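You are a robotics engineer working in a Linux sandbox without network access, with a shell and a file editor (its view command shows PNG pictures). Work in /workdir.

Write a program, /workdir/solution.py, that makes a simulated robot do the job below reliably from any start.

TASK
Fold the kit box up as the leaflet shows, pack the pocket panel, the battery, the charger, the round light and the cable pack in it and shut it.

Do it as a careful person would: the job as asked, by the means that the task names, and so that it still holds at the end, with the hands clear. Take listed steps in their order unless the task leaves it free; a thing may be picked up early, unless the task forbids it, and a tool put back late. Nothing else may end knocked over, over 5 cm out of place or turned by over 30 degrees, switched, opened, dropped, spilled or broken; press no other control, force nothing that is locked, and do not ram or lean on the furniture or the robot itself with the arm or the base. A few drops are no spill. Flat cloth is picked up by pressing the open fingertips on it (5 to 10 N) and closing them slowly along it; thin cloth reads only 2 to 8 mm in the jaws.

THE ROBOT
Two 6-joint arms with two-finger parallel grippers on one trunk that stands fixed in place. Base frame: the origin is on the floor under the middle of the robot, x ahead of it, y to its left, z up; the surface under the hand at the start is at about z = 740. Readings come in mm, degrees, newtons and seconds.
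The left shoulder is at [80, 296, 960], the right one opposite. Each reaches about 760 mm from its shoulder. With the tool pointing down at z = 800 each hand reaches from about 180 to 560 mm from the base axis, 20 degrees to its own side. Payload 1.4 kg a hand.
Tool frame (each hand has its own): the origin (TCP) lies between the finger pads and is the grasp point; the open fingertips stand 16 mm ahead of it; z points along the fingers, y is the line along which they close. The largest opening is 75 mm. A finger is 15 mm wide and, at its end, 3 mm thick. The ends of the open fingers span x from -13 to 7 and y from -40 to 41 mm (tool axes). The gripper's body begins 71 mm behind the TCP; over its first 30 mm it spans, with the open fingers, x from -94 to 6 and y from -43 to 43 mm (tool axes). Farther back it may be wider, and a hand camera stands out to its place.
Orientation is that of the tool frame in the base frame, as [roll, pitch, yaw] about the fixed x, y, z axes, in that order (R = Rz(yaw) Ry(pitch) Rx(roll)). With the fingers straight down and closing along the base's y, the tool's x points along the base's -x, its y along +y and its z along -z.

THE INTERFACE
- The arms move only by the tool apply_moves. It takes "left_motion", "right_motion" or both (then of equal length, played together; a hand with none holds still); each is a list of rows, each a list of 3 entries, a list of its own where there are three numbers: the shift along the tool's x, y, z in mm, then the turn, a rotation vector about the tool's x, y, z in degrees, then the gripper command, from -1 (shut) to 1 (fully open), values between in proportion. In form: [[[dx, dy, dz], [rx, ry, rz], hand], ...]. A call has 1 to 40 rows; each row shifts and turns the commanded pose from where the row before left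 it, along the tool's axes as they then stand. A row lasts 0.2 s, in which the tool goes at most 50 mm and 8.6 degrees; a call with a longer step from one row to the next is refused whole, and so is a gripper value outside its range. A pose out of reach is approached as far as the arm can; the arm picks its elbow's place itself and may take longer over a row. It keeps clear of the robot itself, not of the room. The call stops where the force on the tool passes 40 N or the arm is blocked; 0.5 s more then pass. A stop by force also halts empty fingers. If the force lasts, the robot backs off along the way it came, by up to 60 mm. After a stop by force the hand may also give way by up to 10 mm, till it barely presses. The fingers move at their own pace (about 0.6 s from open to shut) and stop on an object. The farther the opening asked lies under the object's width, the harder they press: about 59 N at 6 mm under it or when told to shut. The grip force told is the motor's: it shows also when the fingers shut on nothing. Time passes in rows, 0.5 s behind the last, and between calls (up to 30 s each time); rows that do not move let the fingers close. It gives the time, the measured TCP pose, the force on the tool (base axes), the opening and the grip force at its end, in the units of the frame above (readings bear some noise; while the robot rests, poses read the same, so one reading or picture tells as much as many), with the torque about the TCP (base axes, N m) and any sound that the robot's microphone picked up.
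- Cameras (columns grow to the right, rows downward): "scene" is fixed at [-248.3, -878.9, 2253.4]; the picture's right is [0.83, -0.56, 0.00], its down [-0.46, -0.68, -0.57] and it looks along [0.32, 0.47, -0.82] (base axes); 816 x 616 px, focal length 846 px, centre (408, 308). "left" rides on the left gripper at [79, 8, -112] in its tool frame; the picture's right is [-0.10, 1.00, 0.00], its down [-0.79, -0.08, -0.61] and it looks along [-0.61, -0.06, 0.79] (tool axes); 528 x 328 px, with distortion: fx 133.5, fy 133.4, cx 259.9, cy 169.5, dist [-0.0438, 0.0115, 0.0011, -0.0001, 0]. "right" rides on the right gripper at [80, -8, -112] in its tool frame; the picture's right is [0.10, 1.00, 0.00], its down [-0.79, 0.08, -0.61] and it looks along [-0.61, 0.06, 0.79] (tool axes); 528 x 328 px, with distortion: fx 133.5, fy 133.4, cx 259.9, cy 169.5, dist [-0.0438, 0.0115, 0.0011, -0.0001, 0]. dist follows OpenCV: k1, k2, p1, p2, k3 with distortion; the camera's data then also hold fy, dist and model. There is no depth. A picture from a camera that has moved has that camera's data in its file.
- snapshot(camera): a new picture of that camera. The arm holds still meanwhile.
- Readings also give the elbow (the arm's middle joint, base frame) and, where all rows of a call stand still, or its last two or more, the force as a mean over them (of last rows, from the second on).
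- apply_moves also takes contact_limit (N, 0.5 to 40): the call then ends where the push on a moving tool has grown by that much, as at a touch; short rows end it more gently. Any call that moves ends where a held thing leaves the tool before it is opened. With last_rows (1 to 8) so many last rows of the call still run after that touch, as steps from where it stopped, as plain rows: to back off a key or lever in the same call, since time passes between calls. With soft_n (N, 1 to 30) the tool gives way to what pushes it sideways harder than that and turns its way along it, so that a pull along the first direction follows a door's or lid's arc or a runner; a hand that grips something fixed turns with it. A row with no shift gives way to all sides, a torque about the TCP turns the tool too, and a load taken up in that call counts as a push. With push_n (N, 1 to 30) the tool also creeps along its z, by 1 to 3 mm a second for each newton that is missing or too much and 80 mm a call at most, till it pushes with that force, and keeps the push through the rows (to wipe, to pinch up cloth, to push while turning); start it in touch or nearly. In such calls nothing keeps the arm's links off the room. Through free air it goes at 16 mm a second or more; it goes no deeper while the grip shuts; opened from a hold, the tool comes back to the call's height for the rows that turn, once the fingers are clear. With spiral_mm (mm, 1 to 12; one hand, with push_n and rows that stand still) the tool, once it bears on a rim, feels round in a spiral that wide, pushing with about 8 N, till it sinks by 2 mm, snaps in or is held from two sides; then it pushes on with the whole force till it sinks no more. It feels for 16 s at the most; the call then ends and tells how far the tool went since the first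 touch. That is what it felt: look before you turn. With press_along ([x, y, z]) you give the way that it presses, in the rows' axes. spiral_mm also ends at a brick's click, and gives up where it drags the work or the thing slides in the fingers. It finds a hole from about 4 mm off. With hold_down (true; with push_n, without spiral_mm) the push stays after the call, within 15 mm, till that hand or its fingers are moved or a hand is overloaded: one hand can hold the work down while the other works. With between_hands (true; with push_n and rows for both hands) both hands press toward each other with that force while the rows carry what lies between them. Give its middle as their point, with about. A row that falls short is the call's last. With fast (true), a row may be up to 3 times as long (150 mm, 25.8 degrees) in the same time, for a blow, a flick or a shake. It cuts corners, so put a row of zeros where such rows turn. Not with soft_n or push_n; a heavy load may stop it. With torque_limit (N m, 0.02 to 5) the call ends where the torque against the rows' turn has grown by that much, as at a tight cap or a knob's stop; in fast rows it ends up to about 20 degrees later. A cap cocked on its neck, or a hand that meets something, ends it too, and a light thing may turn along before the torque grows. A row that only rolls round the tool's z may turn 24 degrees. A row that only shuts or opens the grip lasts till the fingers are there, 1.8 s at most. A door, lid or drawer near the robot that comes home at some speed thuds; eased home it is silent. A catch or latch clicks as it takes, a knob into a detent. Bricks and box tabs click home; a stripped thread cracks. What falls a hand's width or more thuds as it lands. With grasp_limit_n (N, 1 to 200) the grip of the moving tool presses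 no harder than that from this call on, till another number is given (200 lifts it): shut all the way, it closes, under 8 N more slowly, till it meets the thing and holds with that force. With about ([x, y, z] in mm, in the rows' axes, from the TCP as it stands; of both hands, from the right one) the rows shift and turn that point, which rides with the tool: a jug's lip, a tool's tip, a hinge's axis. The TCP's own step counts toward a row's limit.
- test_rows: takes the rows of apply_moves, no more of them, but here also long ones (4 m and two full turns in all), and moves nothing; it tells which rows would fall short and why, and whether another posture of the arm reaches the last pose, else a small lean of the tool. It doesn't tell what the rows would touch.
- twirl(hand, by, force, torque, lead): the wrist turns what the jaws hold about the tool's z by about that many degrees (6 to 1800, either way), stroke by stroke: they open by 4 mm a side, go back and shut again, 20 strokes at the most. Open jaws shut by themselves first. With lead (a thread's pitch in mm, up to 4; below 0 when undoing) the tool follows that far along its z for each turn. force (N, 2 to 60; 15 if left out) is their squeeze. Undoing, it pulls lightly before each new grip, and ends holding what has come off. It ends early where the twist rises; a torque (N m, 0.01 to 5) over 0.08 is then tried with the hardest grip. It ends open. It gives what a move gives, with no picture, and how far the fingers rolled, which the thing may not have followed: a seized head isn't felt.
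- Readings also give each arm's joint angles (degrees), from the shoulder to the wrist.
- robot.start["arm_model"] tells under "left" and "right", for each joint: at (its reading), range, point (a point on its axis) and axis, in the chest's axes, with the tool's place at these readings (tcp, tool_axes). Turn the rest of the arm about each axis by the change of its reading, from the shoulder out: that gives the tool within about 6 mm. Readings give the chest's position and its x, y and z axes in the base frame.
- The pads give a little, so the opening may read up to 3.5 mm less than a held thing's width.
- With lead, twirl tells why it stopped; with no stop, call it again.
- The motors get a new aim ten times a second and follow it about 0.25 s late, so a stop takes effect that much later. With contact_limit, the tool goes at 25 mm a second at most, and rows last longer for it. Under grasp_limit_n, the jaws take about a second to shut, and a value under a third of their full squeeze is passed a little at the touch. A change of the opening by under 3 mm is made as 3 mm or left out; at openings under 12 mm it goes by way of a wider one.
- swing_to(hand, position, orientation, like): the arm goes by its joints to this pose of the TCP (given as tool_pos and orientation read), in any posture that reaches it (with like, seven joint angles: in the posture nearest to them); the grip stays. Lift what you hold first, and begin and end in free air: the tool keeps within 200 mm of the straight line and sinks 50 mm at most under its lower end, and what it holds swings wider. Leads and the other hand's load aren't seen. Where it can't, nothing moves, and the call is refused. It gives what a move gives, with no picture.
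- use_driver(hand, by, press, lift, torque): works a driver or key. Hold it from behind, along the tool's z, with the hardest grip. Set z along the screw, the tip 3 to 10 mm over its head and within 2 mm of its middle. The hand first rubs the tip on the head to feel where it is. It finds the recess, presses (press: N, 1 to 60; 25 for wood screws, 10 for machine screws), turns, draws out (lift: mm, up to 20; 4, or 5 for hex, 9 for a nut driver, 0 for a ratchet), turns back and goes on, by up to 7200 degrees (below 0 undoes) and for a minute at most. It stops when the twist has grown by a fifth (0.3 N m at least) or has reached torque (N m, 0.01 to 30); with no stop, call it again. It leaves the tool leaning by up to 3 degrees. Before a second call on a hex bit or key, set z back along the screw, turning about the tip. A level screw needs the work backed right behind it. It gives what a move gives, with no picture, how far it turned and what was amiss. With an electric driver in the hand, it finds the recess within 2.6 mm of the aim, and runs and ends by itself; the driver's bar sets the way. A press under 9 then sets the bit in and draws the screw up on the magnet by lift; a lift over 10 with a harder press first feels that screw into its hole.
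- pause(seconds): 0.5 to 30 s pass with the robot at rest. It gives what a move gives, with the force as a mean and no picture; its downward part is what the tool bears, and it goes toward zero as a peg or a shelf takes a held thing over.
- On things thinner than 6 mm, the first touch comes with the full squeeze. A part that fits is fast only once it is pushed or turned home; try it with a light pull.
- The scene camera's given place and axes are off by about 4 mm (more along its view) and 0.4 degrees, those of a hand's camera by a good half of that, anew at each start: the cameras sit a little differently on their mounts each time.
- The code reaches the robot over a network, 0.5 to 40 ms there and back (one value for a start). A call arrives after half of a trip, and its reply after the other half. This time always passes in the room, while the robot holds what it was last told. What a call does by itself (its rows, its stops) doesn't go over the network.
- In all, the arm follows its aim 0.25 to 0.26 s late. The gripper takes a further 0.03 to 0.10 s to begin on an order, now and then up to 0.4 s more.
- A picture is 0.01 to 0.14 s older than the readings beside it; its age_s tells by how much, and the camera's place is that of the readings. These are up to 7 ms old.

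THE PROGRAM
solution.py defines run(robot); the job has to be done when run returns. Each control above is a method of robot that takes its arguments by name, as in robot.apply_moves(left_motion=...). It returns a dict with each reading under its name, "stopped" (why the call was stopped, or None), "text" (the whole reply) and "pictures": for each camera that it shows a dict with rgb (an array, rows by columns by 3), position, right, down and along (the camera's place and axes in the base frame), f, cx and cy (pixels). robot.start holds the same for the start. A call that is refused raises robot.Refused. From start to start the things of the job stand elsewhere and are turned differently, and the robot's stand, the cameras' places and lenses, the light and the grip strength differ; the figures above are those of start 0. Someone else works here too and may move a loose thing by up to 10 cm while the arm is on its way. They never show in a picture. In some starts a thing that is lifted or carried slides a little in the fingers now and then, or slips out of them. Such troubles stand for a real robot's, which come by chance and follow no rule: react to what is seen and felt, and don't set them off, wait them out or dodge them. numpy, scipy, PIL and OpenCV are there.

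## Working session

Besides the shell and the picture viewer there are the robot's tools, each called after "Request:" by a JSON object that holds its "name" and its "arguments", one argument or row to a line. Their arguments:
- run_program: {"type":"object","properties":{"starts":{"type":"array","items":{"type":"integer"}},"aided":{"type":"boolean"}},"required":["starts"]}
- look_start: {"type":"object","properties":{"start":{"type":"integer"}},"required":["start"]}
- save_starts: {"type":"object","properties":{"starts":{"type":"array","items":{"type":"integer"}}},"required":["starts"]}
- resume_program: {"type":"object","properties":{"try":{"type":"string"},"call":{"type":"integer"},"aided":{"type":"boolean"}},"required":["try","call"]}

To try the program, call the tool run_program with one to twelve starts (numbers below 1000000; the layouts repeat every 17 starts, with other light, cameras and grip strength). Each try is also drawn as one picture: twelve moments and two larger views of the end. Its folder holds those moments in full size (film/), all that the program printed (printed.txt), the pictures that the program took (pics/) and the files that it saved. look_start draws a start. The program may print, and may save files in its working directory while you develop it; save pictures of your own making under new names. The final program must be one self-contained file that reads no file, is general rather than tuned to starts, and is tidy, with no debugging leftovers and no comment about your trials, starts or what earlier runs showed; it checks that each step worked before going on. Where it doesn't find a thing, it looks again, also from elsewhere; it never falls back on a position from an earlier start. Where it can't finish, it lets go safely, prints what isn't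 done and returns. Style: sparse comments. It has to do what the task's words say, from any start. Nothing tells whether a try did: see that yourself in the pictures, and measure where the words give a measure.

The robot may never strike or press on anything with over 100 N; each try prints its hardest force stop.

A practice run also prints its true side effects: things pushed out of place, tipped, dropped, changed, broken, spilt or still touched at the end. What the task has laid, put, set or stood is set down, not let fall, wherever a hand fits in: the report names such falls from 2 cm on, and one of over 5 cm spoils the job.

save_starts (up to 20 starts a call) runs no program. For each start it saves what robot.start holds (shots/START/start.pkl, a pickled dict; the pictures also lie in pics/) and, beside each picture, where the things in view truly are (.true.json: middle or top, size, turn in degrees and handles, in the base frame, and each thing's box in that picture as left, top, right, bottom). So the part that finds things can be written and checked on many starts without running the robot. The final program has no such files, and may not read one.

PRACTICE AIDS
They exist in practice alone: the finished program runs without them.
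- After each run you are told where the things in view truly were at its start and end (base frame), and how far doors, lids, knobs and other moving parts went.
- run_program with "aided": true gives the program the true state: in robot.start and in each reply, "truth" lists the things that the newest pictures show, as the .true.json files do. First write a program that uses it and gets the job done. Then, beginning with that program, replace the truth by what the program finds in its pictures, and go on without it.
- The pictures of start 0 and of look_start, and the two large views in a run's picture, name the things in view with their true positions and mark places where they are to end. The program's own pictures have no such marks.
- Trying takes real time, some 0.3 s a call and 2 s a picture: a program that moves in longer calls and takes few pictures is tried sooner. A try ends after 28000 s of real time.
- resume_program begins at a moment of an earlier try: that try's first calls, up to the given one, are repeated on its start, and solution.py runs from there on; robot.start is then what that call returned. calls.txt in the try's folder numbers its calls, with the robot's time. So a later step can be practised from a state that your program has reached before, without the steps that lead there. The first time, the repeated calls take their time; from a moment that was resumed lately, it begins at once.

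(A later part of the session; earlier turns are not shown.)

```bash
cd /workdir && cat tmp/src_064/ways.py tmp/src_064/job.py
```

```text
def grid(xs, ys):
    return np.array([(x, y, CARD + 1) for x in xs for y in ys], float)


BASE_SPOTS = grid((-60, -30, 0, 30, 60), (-60, -30, 0, 30, 60))
LID_SPOTS = grid((-60, -30, 0, 30, 60), (-275, -250, -225, -200))
BLANK_SPOTS = grid((-60, 0, 60), (-240, -180, -120, -60, 0, 60, 120, 180))
WALL_SPOTS = np.array([(x, 89, 56.5) for x in (-70, -30, 0, 30, 70)])
# Folded card springs back by more than a third: how far each panel is bent over, and for how many seconds.
OVERFOLD = {'side': (148, 9), 'fear': (150, 3), 'bear': (160, 8), 'wing': (158, 8), 'flap': (112, 6)}
# Bending a side over leaves its ears turned outward.
EAR_SPLAY = -12


def set_after(angle):
    return 0.63 * (angle - 12)


class Lift:
    """One way to raise a panel that lies on the table: places on its outer face, and a finger that pushes there."""
    TILT, YIELD, BITE, PRY = 7, 18, 11, (2, 6, 12, 20, 28)
    SEAT, OVERLAP = 10, 5.5  # the angle that prying leaves, and how far the fingertip then goes under the edge
    LENGTH, CHAIN, held = None, None, ()

    def __init__(self, world, name, along, flip, lean=0):
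        parent, point, self.axis, outline = PANELS[name]
        self.name, self.flip, self.cost = name, flip, abs(lean) / 4
        self.out = np.cross(EZ, self.axis)
        self.hinge = point + along * abs(self.axis)
        reach = (outline - point[:2]) @ self.out[:2]
        self.length = self.LENGTH or reach.max()
        self.bent = {crease: world.fold(crease) for crease in self.CHAIN or [name]}
        edge = apply(posed(**self.bent)[[*self.bent][-1]], self.hinge + self.length * self.out) - self.hinge
        self.now = atan2d(edge[2], edge @ self.out) * (edge[2] > 7)
        self.width = np.ptp(outline[reach < 0.1] @ self.axis[:2])
        self.R = rot(-self.TILT * self.axis) @ rot(lean * self.out) @ np.array([-flip * self.axis, flip * self.out, -EZ]).T
        self.floor = 0.0
        self.spots = BASE_SPOTS if parent == 'base' else LID_SPOTS
        self.spot_costs = np.square((self.spots - self.hinge) @ self.axis / 50)
        self.moving = [*self.bent] + [other for other in CREASES if PANELS[other][0] in self.bent]
        self.tag = f'{self.hinge[:2]} flip {self.flip} lean {lean}'  # DEV

    def place(self, angle, radius):
        return self.hinge + rot(self.axis * angle) @ (radius * self.out - CARD / 2 * EZ) + self.floor * EZ

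    def torque(self, bend):
        """N mm with which the crease resists at so many degrees past its set."""
        return self.width * np.clip(bend / (self.YIELD + 0.6 * max(self.now - self.SEAT, 0)), 0, 1) * 1.62

    def finger(self, angle, beyond=0.0, inward=0.0, onward=0.0, overlap=0.0, opening=75):
        """The outer finger's inner face, so far beyond the panel's edge."""
        force = rot(self.axis * angle) @ (onward * EZ - inward * self.out)
        point = TIP + (0, self.flip * opening / 2, -overlap)
        return Station(self.place(angle, self.length + beyond), self.R, opening, force, point)

    def above(self, height):
        return self.finger(0.75 * self.now, 3 + height * np.tan(np.radians(self.TILT))).raised(height)

    def pry(self, angle, inward):
        return self.finger(angle, 0, inward, min(self.torque(angle) / self.length, 5.5))

    def bend(self, angle):
        """The panel's edge rides on the finger's face, and later the finger's tip on the panel's face."""
        overlap, opening = np.interp(angle, (self.SEAT, 70), (self.OVERLAP, 12)), np.interp(angle, (45, 80), (75, 30))
        torque = self.torque(angle - max(self.SEAT, self.now)) * np.interp(angle, (60, 130), (1, 0.85))
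        if self.name.startswith('side'):
            torque += np.interp(angle, (136, 148), (0, 280))  # its ears meet the blank
        elif self.name == 'flap':
            torque *= np.interp(angle, (75, 112), (1, 0.55))
        if angle + self.TILT >= 90:
            return self.finger(angle, -overlap, 0, torque / (self.length - overlap), 0, opening)
        return self.finger(angle, 0, np.interp(angle, (30, 80), (6.5, 0)), torque / self.length, overlap, opening)

    def sketch(self):
        return [self.above(25), self.above(0), self.pry(self.now, self.BITE), self.bend(22), self.bend(45),
                self.bend(90), *self.ending()]

    def ending(self):
        return [self.bend(OVERFOLD[self.name[:4]][0])]

    def swept(self):
        return [{self.name: angle} for angle in (60, 90, 115, OVERFOLD[self.name[:4]][0])]


class Roll(Lift):
    """Raises the front wall, and with the inner finger rolls the inner wall down behind it."""
    SEAT, YIELD, BITE, LENGTH, CHAIN = 3.2, 30, 8.5, 111.5, ('front', 'top', 'inner')

    def __init__(self, *way):
        super().__init__(*way)
        self.moving += ['fear+', 'fear-']

    def place(self, angle, radius):
        return super().place(angle, radius - np.interp(angle, (10, 30), (0, 3.5)))

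    def pry(self, angle, inward):
        return super().pry(angle, inward * np.interp(angle, (6, 20), (1, 0.7)))

    def roll(self, angle, force=7.0, front=90):
        """The inner finger's tip on the inner wall, which is bent by this angle from the front wall."""
        top = min(0.55 * angle, angle / 4 + 45)
        inner = posed(front=front, top=top, inner=angle - top)['inner']
        place = apply(inner, (self.hinge[0], 190, 0))
        opening = 93 - place[1] + np.interp(angle, (110, 135), (18, 0)) if angle >= 90 and front == 90 else 62
        R = rx(np.interp(angle, (15, 60, 110, 150), (0, 14, 14, 7))) @ self.R
        edge = opening / 2 + np.interp(angle, (60, 100), (3, 0))
        return Station(place, R, opening, inner[:3, 2] * force, TIP - EY * self.flip * edge)

    def behind(self, front, angle):
        """Stations that take the inner finger over the half-raised wall and up to its outer face."""
        touch = self.roll(angle, 0, front - 10)
        return [touch.but(place=touch.place * (1, 1, 0) + (0, 30, 125)), touch.but(place=touch.place + (0, 30, 15)), touch]

    def sketch(self):
        if self.bent['front'] < 25:
            return super().sketch() + self.behind(43, 12)[:1]
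        return self.behind(self.bent['front'], self.bent['top'] + self.bent['inner']) + self.ending()

    def clasp(self, height, opening, lift=0.0):
        """The outer finger against the front wall."""
        return Station((self.hinge[0], 93, height + self.floor), rx(self.TILT) @ self.R, opening, lift * EZ,
                       TIP + EY * self.flip * opening / 2)

    def pinch(self, height, down=0.0):
        return self.clasp(height, 10, -down).but(opening=0)

    def astride(self, height):
        return self.clasp(height, 10).but(opening=34)

    def ending(self):
        return [self.roll(30), self.roll(90), self.roll(130), self.clasp(8, 28)]

    def swept(self):
        return [dict(front=90, top=angle, inner=angle) for angle in (30, 45, 60)]


class Rear(Lift):
    """Raises the back wall and the lid together, by the lid's far end."""
    TILT, YIELD, BITE, PRY = 30, 30, 8.5, (2, 6, 12, 20, 30, 42)
    SEAT, OVERLAP, LENGTH, CHAIN = 5, 15, 227.7, ('back', 'lid')

    def place(self, angle, radius):
        return super().place(angle, radius - np.interp(angle, (10, 30, 100), (0, 2, 4)))

    def pry(self, angle, inward):
        return super().pry(angle, inward * np.interp(angle, (2, 12), (1, 0.5)))

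    def bend(self, angle):
        onward = self.torque(angle) / self.length
        if angle + self.TILT >= 90:
            return self.finger(angle, -self.OVERLAP, 1, onward)
        return self.finger(angle, 0, 2, onward, self.OVERLAP)

    def sketch(self):
        return [self.above(45), self.above(0), self.pry(self.now, 9), *map(self.bend, (22, 45, 70, 106)),
                self.finger(45, 30)]

    def swept(self):
        return [dict(back=62, lid=52)]


class Shut:
    """One way to push the lid over with the shut fingertips, near its crease."""
    name, moving, RADIUS = 'lid', ['back', 'lid', 'flap', 'wing+', 'wing-'], 40
    held = ['front', 'top', 'inner', 'fear+', 'fear-']
    spots = WALL_SPOTS

    def __init__(self, world, along, flip, lean):
        self.back, self.lid, self.along, self.cost = world.fold('back'), world.fold('lid'), along, abs(lean) / 10
        self.R = ry(lean) @ rz(90 + 90 * flip) @ DOWN
        self.spot_costs = np.square((self.spots[:, 0] - along) / 40)
        self.tag = f'{along} flip {flip} lean {lean}'  # DEV

    def push(self, back, lid, force=0.0, gap=0.0, drag=0.0):
        T = posed(back=back, lid=lid)['lid']
        R = rx(np.interp(back + lid, (45, 100, 170), (75, 40, 10))) @ self.R
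        return Station(apply(T, (self.along, -144.5 - self.RADIUS, -2 - gap)), R, 0, T[:3, :3] @ (0, -drag, force))

    def sketch(self):
        return [self.push(self.back, self.lid, gap=20), self.push(70, self.lid, 3), self.push(90, 40, 4), self.push(90, 90, 8)]

    def swept(self):
        return [dict(back=90, lid=lid) for lid in (30, 45)]


class Tuck:
    """One way to push the lid's flap in behind the front wall with the shut fingertips."""

    def __init__(self, along, flip, lean):
        self.along, self.R, self.cost = along, rx(-55) @ ry(lean) @ rz(90 + 90 * flip) @ DOWN, abs(lean) / 10 + abs(along) / 30

    def push(self, back, lid, flap, force=0.0, gap=0.0):
        T = posed(back=back, lid=lid, flap=flap)['flap']
        return Station(apply(T, (self.along, -340, -2 - gap)), self.R, 0, force * rx(-back - lid) @ EY)

    def press(self, height, force=0.0):
        return Station((self.along, 62, 57 + height), rx(25) @ self.R, 0, -force * EZ)

    def sketch(self):
        return [self.push(90, 66, 60, gap=45), self.push(88, 68, 113, 5), self.push(88, 79, 113, 5), self.press(45), self.press(0, 5)]


class Twist:
    """One way to take an ear from above and turn it in with the wrist, all the way or as a first stroke."""
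    spots, held = BLANK_SPOTS, ()

    def __init__(self, world, name, now, flip, lean, skew, last):
        self.world, self.name, self.flip, self.lean = world, name, flip, lean
        self.now, self.first, self.last = now, now + skew, last
        self.sx, self.sy = np.sign(PANELS[name][1][:2])
        self.moving, self.cost = [name, PANELS[name][0]], abs(lean) / 10 + skew / 10 + 4 * (last < 140)
        self.spot_costs = shortfall(np.linalg.norm(self.spots - PANELS[name][1], axis=1), 220)
        self.tag = f'flip {flip} lean {lean} skew {skew} last {last}'  # DEV

    def grip(self, angle, opening):
        out = rz(self.sx * self.sy * angle) @ EY * self.sy
        R = np.array([self.flip * out, self.flip * np.cross(out, EZ), -EZ]).T @ ry(self.lean)
        return Station((self.sx * 101.5, self.sy * 88.3, 39) + out * (36 + 3 * self.flip), R, opening)

    def astride(self):
        place = self.grip(self.now, 0).place
        return self.grip(self.first, 40).but(place=place + EX * self.sx * 45 * cosd(self.world.fold(self.moving[1])))

    def sketch(self):
        rest, final = set_after(self.last), OVERFOLD[self.name[:4]][0]
        second = Twist(self.world, self.name, rest, -self.flip, -self.lean, 15, final).sketch() if self.last < final else []
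        turning = [self.grip(angle, 10) for angle in np.linspace(self.first, self.last, 3 if second else 6)]
        return [self.astride().raised(35), self.astride(), *turning, self.grip(rest, 36).raised(30), *second[1:8:3]]

    def swept(self):
        return [{self.name: angle} for angle in (60, 90, 120, 150)]


# x, y and the direction of its width for each item in the box as the robot faces it, with room for the fingers.
SLOTS = {'pocket panel': (29, -34, 90), 'battery': (-58, -33, 0), 'charger': (56, 35, 0),
         'round light': (-54, 39, 0), 'cable pack': (3, 35, 0)}


def slot(world, name):
    x, y, yaw = SLOTS[name]
    return frame(rz(180 * (world.box()[1, 1] < 0)), (0, -2, CARD)) @ frame(rz(yaw), (x, y, 0))


class Grip:
    """One way to hold an item."""

    def __init__(self, world, name, around, lean):
        width, length, _ = ITEMS[name]
        self.slot, self.lean, self.width = slot(world, name), lean, length if around % 180 else width
        self.station = Station((0, 0, 4.5 + abs(lean) / 8), rz(around + 90) @ ry(lean) @ DOWN, 75)
        self.cost = abs(lean) / 9 + (self.width - width) / 15

    def sketch(self):
        return [self.station.but(opening=self.width + 4).raised(by).within(self.slot) for by in (0, 30, 70)]


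def ways_for(world, name):
    flips, leans = (-1, 1), (0, -12, 12)
    if name in ITEMS:
        width, length, _ = ITEMS[name]
        arounds = range(0, 360, 30 if width == length else 90 if length < 62 else 180)
        return [Grip(world, name, *way) for way in product(arounds, (*leans, -24, 24))]
    if name == 'front':
        return [Roll(world, name, *way) for way in product((-15, 0, 15), flips)]
    if name == 'back':
        return [Rear(world, name, *way) for way in product((-30, 0, 30), flips, (*leans, -24, 24))]
    if name == 'lid':
        return [Shut(world, *way) for way in product((-30, 0, 30), flips, (0, -15, 15, -30, 30))]
    if 'ear' in name:
        lasts = [OVERFOLD[name[:4]][0]] + [last for last in (120, 80) if set_after(last) > world.fold(name) + 15]
        clear_of_wall = (1, 0), (1, -12), (1, -22), (-1, 0), (-1, -12), (-1, 12), (-1, 22)
        return [Twist(world, name, world.fold(name), *grip, *way) for grip, *way in product(clear_of_wall, (0, 15), lasts)]
    alongs = {'side': (-70, -35, 0, 35, 70), 'flap': (-50, -25, 0, 25, 50), 'wing': (-48, -18, 12)}[name[:4]]
    return [Lift(world, name, *way) for way in product(alongs, flips, leans)]


HOLD_FORCE = 24.0
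HOLD_TURNS, HOLD_TILTS = leanings((0, 15, 30, 42))
# Joints of the left arm for looking around; the right arm's are mirrored.
VIEWS = [(-25, 10, 100, 70, 0, 0), (-25, 5, 125, 30, 0, 0), (-20, 15, 115, 45, 15, -50), (5, 10, 110, 60, -20, -70),
         (0, 10, 110, 55, 15, 60), (25, 10, 100, 55, 0, 0)]
FAR_VIEWS = [(yaw, 40, 70, 55, 0, roll) for yaw, roll in ((-20, 0), (5, -40), (30, 0), (5, 40))]
ASIDE = (72, 0, 100, 70, 0, -80)


def mirrored(q):
    return {'left': np.array(q, float), 'right': np.multiply(q, (-1.0, 1, 1, 1, -1, -1))}


def nearer_hand(pose):
    return HANDS[int(pose[1, 3] < 0)]


def item_points(name):
    corners = item_outline(name)
    rim = np.vstack(np.linspace(corners, np.roll(corners, 1, 0), 32 // len(corners), False))
    return np.vstack([rim * scale + EZ * ITEMS[name][2] * level for scale, level in ((1, 0.1), (1, 1), (0.5, 1))])


class Worker:
    """Keeps track of what is on the table; one hand works on the box while the other holds it down."""

    def __init__(self, robot):
        self.world = World()
        self.arms = Arms(robot, self.world)
        self.leaflet, self.items, self.table_colours = np.zeros((0, 3)), {}, {}
        self.table_top = self.hand = self.hold = None
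        self.finished, self.tried = set(), Counter()

    def things(self, without=()):
        items = [apply(T, item_points(name)) for name, T in self.items.items() if name not in without]
        return np.vstack([self.leaflet, *items])

    def obstacles(self, without=(), **folds):
        packed = [apply(self.world.box() @ slot(self.world, name), item_points(name))
                  for name in ITEMS if name in self.finished and name not in without]
        return np.vstack([self.things(without), card_points(self.world, without, **folds), *packed])

    def travel(self, goals, load=None):
        """Take the hands through free air to stations or joint angles. load: points that ride with the working hand."""
        arms = self.arms
        stations = {h: goal for h, goal in goals.items() if isinstance(goal, Station)}
        ends = {**goals, **{h: self.world.joints_for(h, s.pose()) for h, s in stations.items()}}
        openings = {**arms.opening, **{h: s.opening for h, s in stations.items()}}
        if min(slack(q) for q in ends.values()) < -1:
            raise Failed('a place is out of reach')
        widths = {**openings, **({} if load is None else {self.hand: arms.width(self.hand)})}
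        starts = {h: arms.commanded(h) for h in HANDS}
        routes, room = find_routes(self.world, starts, ends, widths, self.obstacles(), {self.hand: load})
        if not arms.swing(routes, openings, np.interp(room, (5, 40), (18, 50 if load is None else 30))):
            raise Failed('an arm was held up on its way')

    def move(self, paths, step=12.0, **options):
        if not self.arms.move(paths, step, **options):
            raise Failed('a hand was held up')

    def take_view(self, view):
        """Bring the hands to a view, or to rest where it has no room for them."""
        points = self.obstacles()
        self.travel({hand: q if room_around(body(self.world, hand, q, 75), points) > 25 or not len(points) else REST[hand]
                     for hand, q in mirrored(view).items()})

    def look_around(self, views):
        pictures = []
        for view in (*views, ASIDE):
            with suppress(Failed):
                self.take_view(view)
            pictures += map(self.arms.picture, ['scene'] if view == ASIDE else HANDS)
        return pictures[-1:] + pictures[:-1]

    def survey(self):
        for _ in range(3):
            pictures = self.look_around(VIEWS)
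            world = calibrate(pictures)
            if not world:
                continue
            self.table_colours = {c: table_colour(world, [p for p in pictures if p.camera == c]) for c in (*HANDS, 'scene')}
            self.table_top, leaflet = find_surroundings(world, pictures, self.table_colours)
            if leaflet is not None:
                self.world = self.arms.world = world
                self.leaflet, world.table_edge = leaflet, MAP[self.table_top][:, 0].min()
                return self.find_items(pictures, ITEMS)
        raise Failed('the flat box or the leaflet is not to be seen')

    def find_items(self, pictures, names):
        for name in names:
            pose = find_item(self.world, pictures, self.table_colours, name, self.table_top)
            if pose is not None:
                self.items[name] = pose

    def look(self, unsure=(), cameras=HANDS):
        """Bring the box's pose and folds up to date. Gives how far the box lies from where it was thought to."""
        before, pictures = self.world.box(), list(map(self.arms.picture, cameras))
        self.world.update(pictures, unsure)
        self.note('look', self.world.counts, est=True)  # DEV
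        shift, turn = gap(before, self.world.box())
        return shift + 3 * turn

    def approach(self, stations):
        """Take the hands to stations given in the box's frame, or else to rest, and see where the box is."""
        self.travel({**REST, **{hand: s.within(self.world.box()) for hand, s in stations.items()}})
        if self.look() > 15:
            raise Failed('the box has moved')

    def choose(self, name):
        """The best plan for a fold: its cost, hand, way's number and way, and a station that holds the box down meanwhile."""
        ways = ways_for(self.world, name)
        box, spots = self.world.box(), ways[0].spots
        stations = stack([stack(way.sketch()) for way in ways]).within(box)
        holds = Station(spots[:, None, None] + np.outer((0, 70), EZ), HOLD_TURNS[:, None], 0,
                        np.outer((-HOLD_FORCE, 0), EZ)).within(box)
        standing, best = self.obstacles(ways[0].moving), (np.inf,)
        swept = np.unique(np.vstack([self.obstacles(ways[0].held, **folds) for folds in [{}] + ways[0].swept()]), axis=0)
        for hand in HANDS:
            costs, balls = hardship(self.world, hand, stations, standing)
            costs = costs.max(1) + [way.cost + 1.5 * self.tried[name, hand, i] for i, way in enumerate(ways)]
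            if costs.min() > min(best[0], 50):
                continue
            held, hold_balls = hardship(self.world, OTHER[hand], holds, swept)
            held = held.max(-1) + (HOLD_TILTS / 30) ** 4 + shortfall(holds.place[..., 0, 0] - self.world.table_edge, 80)
            for i in np.argsort(costs)[:10]:
                least = costs[i] + held + ways[i].spot_costs[:, None]
                for spot, turn in zip(*np.unravel_index(np.argsort(least, None)[:1500], least.shape)):
                    if least[spot, turn] > best[0] - 0.2:
                        break
                    total = least[spot, turn] + 2 * shortfall(room_between(hold_balls[spot, turn, :, None], balls[i]).min(), 45)
                    if total < best[0]:
                        best = total, hand, i, ways[i], Station(spots[spot], HOLD_TURNS[turn], 0)
                        ways[i].more = np.array([costs[i], held[spot, turn], HOLD_TILTS[turn], *spots[spot, :2]])  # DEV
        return best

    def prepare(self, plan):
        """Bring one hand to the start of its way and hold the box down with the other."""
        _, self.hand, number, way, hold = plan
        print('PLAN', way.name, self.hand, way.tag, 'cost', round(plan[0], 1), way.more)  # DEV
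        self.tried[way.name, self.hand, number] += 1
        holder = OTHER[self.hand]
        self.approach({self.hand: way.sketch()[0], holder: hold.raised(70)})
        hold = hold.within(self.world.box())
        self.move({holder: [hold.raised(12), hold.raised(4), hold, hold.but(force=-8 * EZ)]}, step=25)
        self.hold = hold.but(place=hold.place + self.arms.miss(holder))
        self.note('hold', self.arms.miss(holder))  # DEV
        if abs(self.arms.miss(holder)[2]) > 9:
            raise Failed('the holding hand does not bear on the card')
        return way

    def work(self, *stations, step=8.0, hold_force=HOLD_FORCE, **options):
        """Pass stations given in the box's frame. Gives how far off the last one the tool ends."""
        box = self.world.box()
        paths = {self.hand: [s.within(box) for s in stations]}
        if self.hold:
            paths[OTHER[self.hand]] = [self.hold.but(force=(*-0.8 * s.force[:2], -hold_force)) for s in paths[self.hand]]
        self.move(paths, step, yielding=True, **options)
        self.lm = self.arms.miss(self.hand) @ box[:3, :3]  # DEV
        return self.arms.miss(self.hand) @ box[:3, :3]

    def withdraw(self, height=75):
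        """Ease off and lift both hands clear of the walls."""
        paths = {}
        for hand in HANDS:
            aim = self.arms.aim(hand)
            rise = max(TABLE + height - aim.place[2], 0)
            while rise > 0 and slack(self.world.joints_for(hand, aim.raised(rise).pose())) < 0:
                rise = max(rise - 5, 0)
            paths[hand] = [aim.raised(0), aim.raised(rise / 8), aim.raised(rise)]
        self.hold = None
        self.world.loosen(3, 1, 1)
        self.move(paths, step=25)

    def let_go(self):
        """After a mishap: stop pressing where the hands now stand, loosen their grip and lift them."""
        for _ in range(3):
            paths = {}
            for hand in HANDS:
                T, width = self.arms.pose(hand), self.arms.width(hand)
                grips = width > self.arms.opening[hand] + 1
                paths[hand] = [Station(apply(T, TIP), T[:3, :3], min(width + 20 * grips, 75))] * 3
            try:
                self.move(paths, grasp_limit_n=200)
                return self.withdraw(85)
            except Failed:
                self.arms.wait(0.5)
```

```bash
cd /workdir && cat tmp/src_064/move.py tmp/src_064/fold.py tmp/src_064/top.py
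```

```text
AWKWARD = 5.0


class Mover(Worker):
    """Shifts the box on the table to where the hands can work on it."""

    def choose_touches(self, goal):
        """For each hand a station on the flat blank, such that both can drag it to the goal."""
        touches = Station(BLANK_SPOTS[:, None, None] + np.outer((0, 70), EZ), HOLD_TURNS[:, None], 0)
        options = []
        for hand in HANDS:
            costs, balls = zip(*[hardship(self.world, hand, touches.within(T), self.things()) for T in (self.world.box(), goal)])
            costs, balls = np.max(costs, (0, 3)) + np.square(HOLD_TILTS / 30), np.concatenate(balls, 2)
            options.append([(costs[i, j], balls[i, j], Station(spot, HOLD_TURNS[j], 0))
                            for i, spot in enumerate(BLANK_SPOTS) for j in np.argsort(costs[i])[:6]])
        pairs = [(a[0] + b[0] + shortfall(np.linalg.norm(a[2].place - b[2].place), 250), a, b) for a, b in product(*options)]
        best = (45, None)
        for cost, a, b in sorted(pairs, key=lambda pair: pair[0]):
            if cost < best[0]:
                cost += 2 * shortfall(room_between(a[1], b[1]).min(), 45)
                best = min(best, (cost, dict(zip(HANDS, (a[2], b[2])))), key=lambda pair: pair[0])
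        if not best[1]:
            raise Failed('the hands find no room to shift the box')
        print('TOUCH', round(best[0]), *[s.place[:2] for s in best[1].values()])  # DEV
        return best[1]

    def slide(self, goal):
        """Drag the flat blank under the shut fingertips of both hands."""
        touches, paths = self.choose_touches(goal), {}
        self.approach({hand: s.raised(70) for hand, s in touches.items()})
        box = self.world.box()
        self.move({hand: [s.within(box) for s in (touch.raised(10), touch, touch.but(force=-6 * EZ))]
                   for hand, touch in touches.items()})
        for hand, touch in touches.items():
            touch = touch.but(place=touch.place + self.arms.miss(hand) @ box[:3, :3])
            way = touch.within(goal).place - touch.within(box).place
            force = 4.5 * way / max(np.linalg.norm(way), 10) - 7 * EZ
            paths[hand] = [touch.within(between(box, goal, t)).but(force=force) for t in np.linspace(0, 1, 5)]
        self.move(paths, 8)
        self.note('slid', *[self.arms.miss(h).round() for h in HANDS], *[self.arms.force(h).round() for h in HANDS])  # DEV
        self.world.put_box(between(box, goal, 0.7))
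        self.world.loosen(12, 4)

    def tow(self, goal, walls):
        """Move the box by one of these raised walls."""
        grips, extra, plans = [], [], []
        for wall, along, flip, lean in product(walls, (-45, 0, 45), (-1, 1), (0, -15, 15, -30, 30)):
            grips.append(Station(PANELS[wall][1] + (0, along, 26), rz(90 * flip) @ ry(lean) @ DOWN, 36))
            extra.append(abs(lean) / 10 + along / 60)
        stations = stack([stack([grip, grip.raised(50)]) for grip in grips])
        for hand in HANDS:
            costs = extra + np.max([hardship(self.world, hand, stations.within(T), self.with_box_at(T).obstacles(walls))[0]
                                    for T in (self.world.box(), goal)], (0, 2))
            plans.append((costs.min(), hand, costs.argmin()))
        cost, self.hand, best = min(plans)
        grip, shut = grips[best], grips[best].but(opening=0)
        print('TOUCH', round(cost), self.hand, grip.place)  # DEV
        if cost > 45:
            raise Failed('the hands find no room to shift the box')
        self.approach({self.hand: grip.raised(50)})
        if self.work(grip.raised(30), grip, step=12)[2] > 7:
            raise Failed('a finger came down on the wall')
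        way = inv(self.world.box()) @ goal
        self.work(*[shut] * 5, *[shut.within(between(np.eye(4), way, t)) for t in (0.3, 0.7, 1, 1, 1, 1)],
                  *[grip.within(way)] * 4, step=12)
        self.note('slid', self.arms.miss(self.hand))  # DEV
        self.world.put_box(goal)
        self.world.loosen(6, 3)

    def with_box_at(self, pose):
        trial = copy(self)
        trial.world = deepcopy(self.world)
        trial.world.put_box(pose)
        return trial

    def free_places(self):
        """Poses to which the box can be slid without meeting anything, and where the table bears it."""
        box, things = self.world.box(), cKDTree(self.things())
        facing = np.sign(box[1, 1])
        x, y, yaw = np.mgrid[250:461:14, -70:211:20, -32:33:8].reshape(3, -1)
        poses = frame(rz(yaw + 90 - 90 * facing), np.c_[x, facing * y, 0 * x + TABLE])
        rim = np.vstack([apply(T, RIMS[name]) for name, T in panel_poses(self.world.x[World.FOLDS]).items()])

        def room(T):
            points = apply(T, rim)
            return min(things.query(points, distance_upper_bound=20)[0].min(), (points[rim[:, 2] > 40, 0] - 162).min(initial=20))

        least = min(room(box) - 1, 6)
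        return [T for T in poses if apply(T, [(0, 0, 0), (0, -230, 0)])[:, 0].min() > self.world.table_edge + 65
                and room(T) > 12 and all(room(between(box, T, t)) > least for t in (0.15, 0.35, 0.55, 0.8))]

    def good_places(self, stages):
        """Poses of the box, in the order of how far the hands get there with the steps of these stages."""
        world, poses = deepcopy(self.world), self.free_places()
        merit = np.array([-np.dot(gap(world.box(), T), (0.01, 0.04)) for T in poses])
        alive = np.arange(len(poses))
        for stage in stages:
            worst = np.zeros(len(alive))
            for name in stage if len(alive) else ():
                ways = [way for way in ways_for(world, name) if way.cost < (6 if 'ear' in name else 3)]
                stations = stack([stack(way.sketch()) for way in ways])
                stations = stack([stations.within(poses[i]) for i in alive])
                costs = [hardship(world, hand, stations, self.things())[0].max(2) + [way.cost for way in ways]
                         for hand in ([nearer_hand(self.items[name])] if name in self.items else HANDS)]
                costs = np.min(costs, (0, 2))
                merit[alive] += np.interp(costs, (0, 2 * AWKWARD, 50), (14, 4, 0)) * (0.4 if name in ITEMS else 1)
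                worst = np.maximum(worst, costs)
            for name in set(stage) & set(CREASES):
                world.expect(name, 37 if name == 'back' else 90, 1)
                for ear in ('fear', 'bear') if 'side' in name else ():
                    world.expect(ear + name[-1], EAR_SPLAY, 1)
            alive = alive[worst < 1.5 * AWKWARD]
            alive = alive[np.argsort(-merit[alive])[:120]]
        return [poses[i] for i in np.argsort(-merit)]

    def relocate(self, stages, cost_of, cost):
        """Shift the box to where the next step costs less than now, and many later ones are easy. False if it is best left."""
        cost, goal = min(cost - 2, 45), None
        for pose in [T for T in self.good_places(stages) if apart(T, self.world.box(), 8, 3)][:12]:
            cost, goal = min((cost, goal), (cost_of(self.with_box_at(pose)), pose), key=lambda pair: pair[0])
            if goal is pose and cost < 0.8 * AWKWARD:
                break
        if goal is None:
            return False
        print('PLACE', round(cost), np.r_[goal[:2, 3], atan2d(goal[1, 0], goal[0, 0])].round())  # DEV
        if walls := [name for name in ('side+', 'side-') if self.world.fold(name) > 75]:
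            self.tow(goal, walls)
        else:
            self.slide(goal)
        self.withdraw()
        self.look(cameras=(*HANDS, 'scene'))
        return True


class Folder(Mover):
    def push_edge(self, way, *stations, step=8.0):
        miss = self.work(*stations, step=step)
        self.note('edge', miss)  # DEV
        if miss @ way.out < -12:
            raise Failed('the finger slipped over the edge')

    def pry(self, way):
        """Work a flat panel's edge off the table by friction until the fingertip fits under it."""
        finger = way.finger
        way.floor = self.work(*map(way.above, (12, 4, 0)), finger(0, 3, 0, -8), step=14)[2]
        self.note('down', round(way.floor, 1))  # DEV
        if way.floor < -2:
            way.floor += self.work(finger(0, 3, 0, -8))[2]
            self.note('down', round(way.floor, 1))  # DEV
        self.push_edge(way, finger(0, 2, 2, -2), finger(0, 0, 9, -1.5), finger(0, 0, 9, -1), *[way.pry(angle, 9) for angle in (2, 5, 8)])
        self.push_edge(way, finger(3, 0, 6), finger(2), finger(2, 2), finger(0, 2, 0, -4), finger(0, 2, 0, -4),
                       finger(0, 0, 8, -2), finger(0, 0, 8, -1), *[way.pry(angle, way.BITE) for angle in way.PRY])
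        self.work(way.pry(way.PRY[-2], 7), finger(way.SEAT + 5, 0, 4, 1), finger(way.SEAT, 0, 1), finger(way.SEAT, 4),
                  finger(way.SEAT, 4, overlap=way.OVERLAP))
        self.note('rel')  # DEV

    def lift_edge(self, way):
        """Get the outer finger under a panel's edge and raise it half-way."""
        for crease, angle in way.bent.items():
            self.world.expect(crease, angle, 10)
        if way.now:
            self.work(way.above(10), way.finger(0.75 * way.now, 6), way.finger(0.9 * way.now, 6, overlap=way.OVERLAP))
        else:
            self.pry(way)
        first = way.now or way.SEAT
        self.push_edge(way, *map(way.bend, [first, first] + [angle for angle in (15, 22, 30, 45) if angle > first]), step=6)

    def fold_flat(self, way):
        """Raise a panel, and bend it so far over that it springs back to upright."""
        most, seconds = OVERFOLD[way.name[:4]]
        self.lift_edge(way)
        miss = self.work(*[way.bend(angle) for angle in (*np.linspace(max(55, way.now + 10), most - 12, 8), most)], step=10)
        self.note('over', miss)  # DEV
        station = way.bend(most)
        for _ in range(round(seconds / 1.5)):
            ahead = miss @ unit(station.force)
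            station = station.but(force=unit(station.force) * np.clip(0.88 * np.linalg.norm(station.force) - 0.7 * ahead, 3, 14))
            miss = self.work(*[station] * 5)
            self.note('held', round(ahead, 1), station.force)  # DEV
        back = [way.bend(most - by) for by in (6, 14, 24, 38)]
        self.work(*[s.but(force=s.force * share) for s, share in zip(back, (0.4, 0.2, 0, 0))],
                  way.finger(set_after(most), -8, opening=55), way.finger(set_after(most) - 25, -2, opening=60), step=10)
        self.world.expect(way.name, set_after(most) + 2, 6)
        for ear in way.moving[1:]:
            self.world.expect(ear, EAR_SPLAY, 3)

    def fold_ear(self, way):
        rest = set_after(way.last)
        miss = self.work(way.astride().raised(20), way.astride(), step=12, hold_force=12)
        self.note('astride', miss)  # DEV
        if miss[2] > 7:
            raise Failed('a finger came down on the ear')
        self.work(*[way.grip(way.first, 0)] * 3, *[way.grip(a, 0) for a in np.linspace(way.first, way.last, 8)],
                  step=20, hold_force=14)
        self.note('ear', self.lm, self.arms.width(self.hand))  # DEV
        if self.arms.width(self.hand) < 0.8:
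            raise Failed('the ear is not between the fingers')
        self.arms.wait(OVERFOLD[way.name[:4]][1])
        self.work(*[way.grip(a, 0) for a in np.linspace(way.last, rest, 4)[1:]], *[way.grip(rest, 36)] * 3, step=20, hold_force=12)
        self.world.expect(way.name, rest, 5)

    def fold_front(self, way):
        """Raise the front wall, roll the inner wall over the ears, and press its tabs into their slots."""
        front, bent = way.bent['front'], way.bent['top'] + way.bent['inner']
        if front < 25:
            self.lift_edge(way)
            self.work(*[way.bend(angle) for angle in (55, 65, 75, 85, 95, 105)], step=12)
            self.note('up', self.lm)  # DEV
            self.work(way.finger(90, -10, 0, 1.5, 0, 40), way.finger(70, -6, opening=60), way.finger(45, 0, opening=60),
                      way.finger(45, 0, opening=60).raised(35), step=15)
            front, bent = 43, 12
        self.work(*way.behind(front, bent), step=15)
        self.note('behind')  # DEV
        for crease, angle in zip(way.CHAIN, (49, 48, 15)):
            self.world.expect(crease, angle, 15)
        self.work(*[way.roll(bent, 3.3, angle) for angle in np.linspace(front + 12, 90, 4)],
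                  *map(way.roll, np.linspace(bent + 25, max(90, bent + 25), 4)), step=12)
        self.note('roll90', self.lm)  # DEV
        down = [way.roll(angle) for angle in (105, 120, 135, 148)]
        self.work(*[s.but(force=s.force * (1, 0, 1) - pull * EY) for s, pull in zip(down, (1, 2, 3, 3))], step=6)
        self.note('roll148', self.lm)  # DEV
        self.work(way.clasp(8, 28, -10), *[way.pinch(8)] * 6, step=4)
        self.note('squeezed')  # DEV
        self.seat_tabs(way)
        self.finished.add('front')
        for name in ('front', 'top', 'inner', 'side+', 'side-', 'fear+', 'fear-'):
            self.world.expect(name, 90, 1)

    def seat_tabs(self, way):
        """Stroke the inner wall down in a light grip, then press on its top, till the tabs have clicked."""
        self.arms.heard, top = '', Station((way.hinge[0], 85, 57 + way.floor), way.R, 0)
        for _ in range(3):
            self.work(way.astride(15), *[way.astride(15)] * 2, step=15)
            self.work(*[way.pinch(15)] * 8, *[way.pinch(13, 24)] * 3, grasp_limit_n=8)
            self.note('stroked')  # DEV
            self.work(*[way.astride(10)] * 3, way.astride(72), *[top.raised(15)] * 2, top.raised(3), top,
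                      *[top.but(force=-22 * EZ)] * 3, top, top.raised(15), step=15, hold_force=20, grasp_limit_n=200)
            self.note('pressed')  # DEV
            if 'click' in self.arms.heard:
                return
            self.work(*[way.astride(72)] * 3)
        raise Failed('the tabs did not click into their slots')

    def fold_back(self, way):
        """Bring the back wall upright; left alone, it sinks back half-way with the lid."""
        self.lift_edge(way)
        self.work(*map(way.bend, np.linspace(max(60, way.now + 10), 106, 4)), step=15)
        self.note('100', self.lm)  # DEV
        self.arms.wait(6)
        self.work(*[way.bend(angle).but(force=0 * EZ) for angle in (85, 70, 55)], way.finger(50, 15), way.finger(45, 30), step=15)
        self.world.expect('back', 37, 5)
        self.world.expect('lid', 10, 5)

    def fold_lid(self, way):
        """Push the lid over till its wings are between the walls, tuck its flap in and press it level."""
        pusher, tucker, box = self.hand, OTHER[self.hand], self.world.box()
        tucks = [Tuck(*tuck) for tuck in product((-30, 0, 30), (-1, 1), (0, -15, 15, -30, 30))]
        costs = hardship(self.world, tucker, stack([stack(tuck.sketch()) for tuck in tucks]).within(box), self.leaflet)[0]
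        tuck = tucks[np.argmin(costs.max(1) + [tuck.cost for tuck in tucks])]
        rising = [way.push(way.back + t * (90 - way.back), way.lid + t * 5, t * 4.5) for t in np.linspace(0, 1, 5)]
        miss = self.work(*rising, way.push(90, max(30, way.lid), 4.5), way.push(90, 50, 4), way.push(90, 50, 4, drag=-2), hold_force=18)
        self.note('50', miss)  # DEV
        if miss[2] > 4.5:
            raise Failed('a wing of the lid is caught on a wall')
        up, self.hold = self.hold.raised(8), None
        self.move({tucker: [up.raised(-8), up, up.but(place=up.place + 50 * box[:3, 1])]})
        self.move({tucker: [tuck.push(90, 66, 60, gap=45).within(box)]}, 25)
        self.work(way.push(90, 66, 3.5))
        self.world.expect('back', 89, 2)
        self.world.expect('lid', 63, 5)
        self.world.loosen(4, 1)
        self.look([['lid']])
        lid, flap, box = self.world.fold('lid'), self.world.fold('flap'), self.world.box()
        self.move({tucker: [tuck.push(90, lid, flap, gap=12).within(box), tuck.push(90, lid, flap, 0.5).within(box)]}, 8)
        steps = ((89, 68, 80, 2.5, 3.5), (89, 68, 97, 4, 3.5), (88, 69, 113, 5.5, 3.5), (88, 74, 113, 5.5, 4),
                 (88, 79, 113, 5.5, 5), (88, 80, 95, 1, 4))
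        self.move({tucker: [tuck.push(*step[:4]).within(box) for step in steps],
                   pusher: [way.push(90, lid, push, drag=force / 3).within(box) for _, lid, _, force, push in steps]}, 4)
        self.note('tucked', self.arms.miss(tucker), self.arms.miss(pusher))  # DEV
        free = tuck.push(88, 80, 90, gap=14)
        self.move({tucker: [free.within(box), free.raised(35).within(box)],
                   pusher: [way.push(89, 81, 6).within(box), way.push(89, 82, 6).within(box)]})
        self.move({tucker: [s.within(box) for s in (tuck.press(45), tuck.press(25, 1), tuck.press(0, 2))]}, 8)
        self.note('pressed', self.arms.miss(tucker))  # DEV
        self.move({tucker: [tuck.press(45).within(box)], pusher: [way.push(89, 82, gap=30).within(box)]})
        for name, angle, spread in (('back', 88, 2), ('lid', 92, 4), ('flap', 88, 3)):
            self.world.expect(name, angle, spread)


STAGES = (('side+', 'side-'), ('fear+', 'fear-', 'bear+', 'bear-'), ('front',), ('wing+', 'wing-'), ('flap',), ('back',),
          tuple(ITEMS), ('lid',))
# The least angle at which a fold that is let go counts as made, and the step after which it cannot be mended.
ENOUGH = {'side': (80, 'front'), 'fear': (72, 'front'), 'bear': (80, 'back'), 'wing': (87, 'back'), 'flap': (57, 'back'),
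          'back': (22, 'lid'), 'lid': (86, None)}
STEP_NAMES = {'side': 'raising the sides', 'fear': 'turning the front ears in', 'bear': 'turning the back ears in',
              'fron': 'locking the front wall', 'wing': "folding the lid's wings", 'flap': "folding the lid's flap",
              'back': 'raising the back wall', 'lid': 'shutting the lid'}


def disturbed_by(name):
    """The groups of folds that a step may leave at any angle."""
    if 'ear' in name:
        return [[name], [PANELS[name][0]]]
    return [Roll.CHAIN if name == 'front' else Rear.CHAIN if name in (*Rear.CHAIN, *ITEMS) else [name]]


class Job(Packer):
    def left_to_do(self):
        """The steps still open, stage by stage."""
        for name in CREASES:
            least, lock = ENOUGH.get(name[:4], (None, None))
            if least and self.world.fold(name) >= least:
                self.finished.add(name)
            elif least and self.world.fold(name) < least - 4 and lock not in self.finished:
                self.finished.discard(name)
        return [names for stage in STAGES if (names := [name for name in stage if name not in self.finished])]

    def plan(self, names):
        plans = []
        for name in names:
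            plans.append(self.choose(name))
            if plans[-1][0] < AWKWARD:
                break
        return min(plans, key=lambda plan: plan[0])

    def fold_next(self, names, later):
        plan = self.plan(names)
        for _ in range(3):
            if plan[0] < AWKWARD or not self.relocate([names, *later], lambda trial: trial.plan(names)[0], plan[0]):
                break
            plan = self.plan(names)
        if plan[0] > 45:
            raise Failed('the hands find no room')
        way = self.prepare(plan)
        {Lift: self.fold_flat, Twist: self.fold_ear, Roll: self.fold_front, Rear: self.fold_back, Shut: self.fold_lid}[type(way)](way)
        self.withdraw()
        self.look(disturbed_by(way.name))
        if not later:
            self.travel(REST)
            self.world.loosen(2, 1, 3)
            self.look(disturbed_by(way.name), (*HANDS, 'scene'))
        self.mark(way.name)  # DEV

    def pack_next(self, names, later):
        name = names[0]
        if name not in self.items:
            self.seek(name)
        else:
            pose = self.items[name]
            cost, self.hand, taking, leaving, cramped = self.choose_grip(name, pose)
            print('GRIP', name, self.hand, round(cost, 1), taking.width, taking.lean)  # DEV
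            if cost < 25:
                self.pack(name, taking.station, leaving.station)
            elif cramped < 20 or not self.relocate([names, *later], lambda trial: trial.choose_grip(name, pose)[-1], cramped):
                self.draw_nearer(name)
        if name in self.items:
            self.check_packed(name)
        self.mark(name)  # DEV

    def recover(self, names):
        for _ in range(3):
            self.let_go()
            with suppress(Failed):
                self.take_view(VIEWS[0])
                break
        self.world.loosen(8, 2, 4)
        self.look(2 * [group for name in names for group in disturbed_by(name)], (*HANDS, 'scene'))

    def do(self):
        self.survey()
        self.mark('cal')  # DEV
        tries = Counter()
        while stages := self.left_to_do():
            names, packing = stages[0], stages[0][0] in ITEMS
            tries[tuple(names)] += 1
            if tries[tuple(names)] > (14 if packing else 8):
                raise Failed('a step keeps failing')
            try:
                (self.pack_next if packing else self.fold_next)(names, stages[1:])
            except Failed as trouble:
                print(f'Trying again, as {trouble}.')
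                self.recover(names)


def run(robot):
    job = Job(robot)
    try:
        job.do()
        print('The box is folded, packed and shut.')
    except Failed as trouble:
        job.let_go()
        steps = [STEP_NAMES.get(name[:4], f'packing the {name}') for names in job.left_to_do() for name in names]
        print(f'Stopped, as {trouble}. Not done: {", ".join(dict.fromkeys(steps))}.')
```

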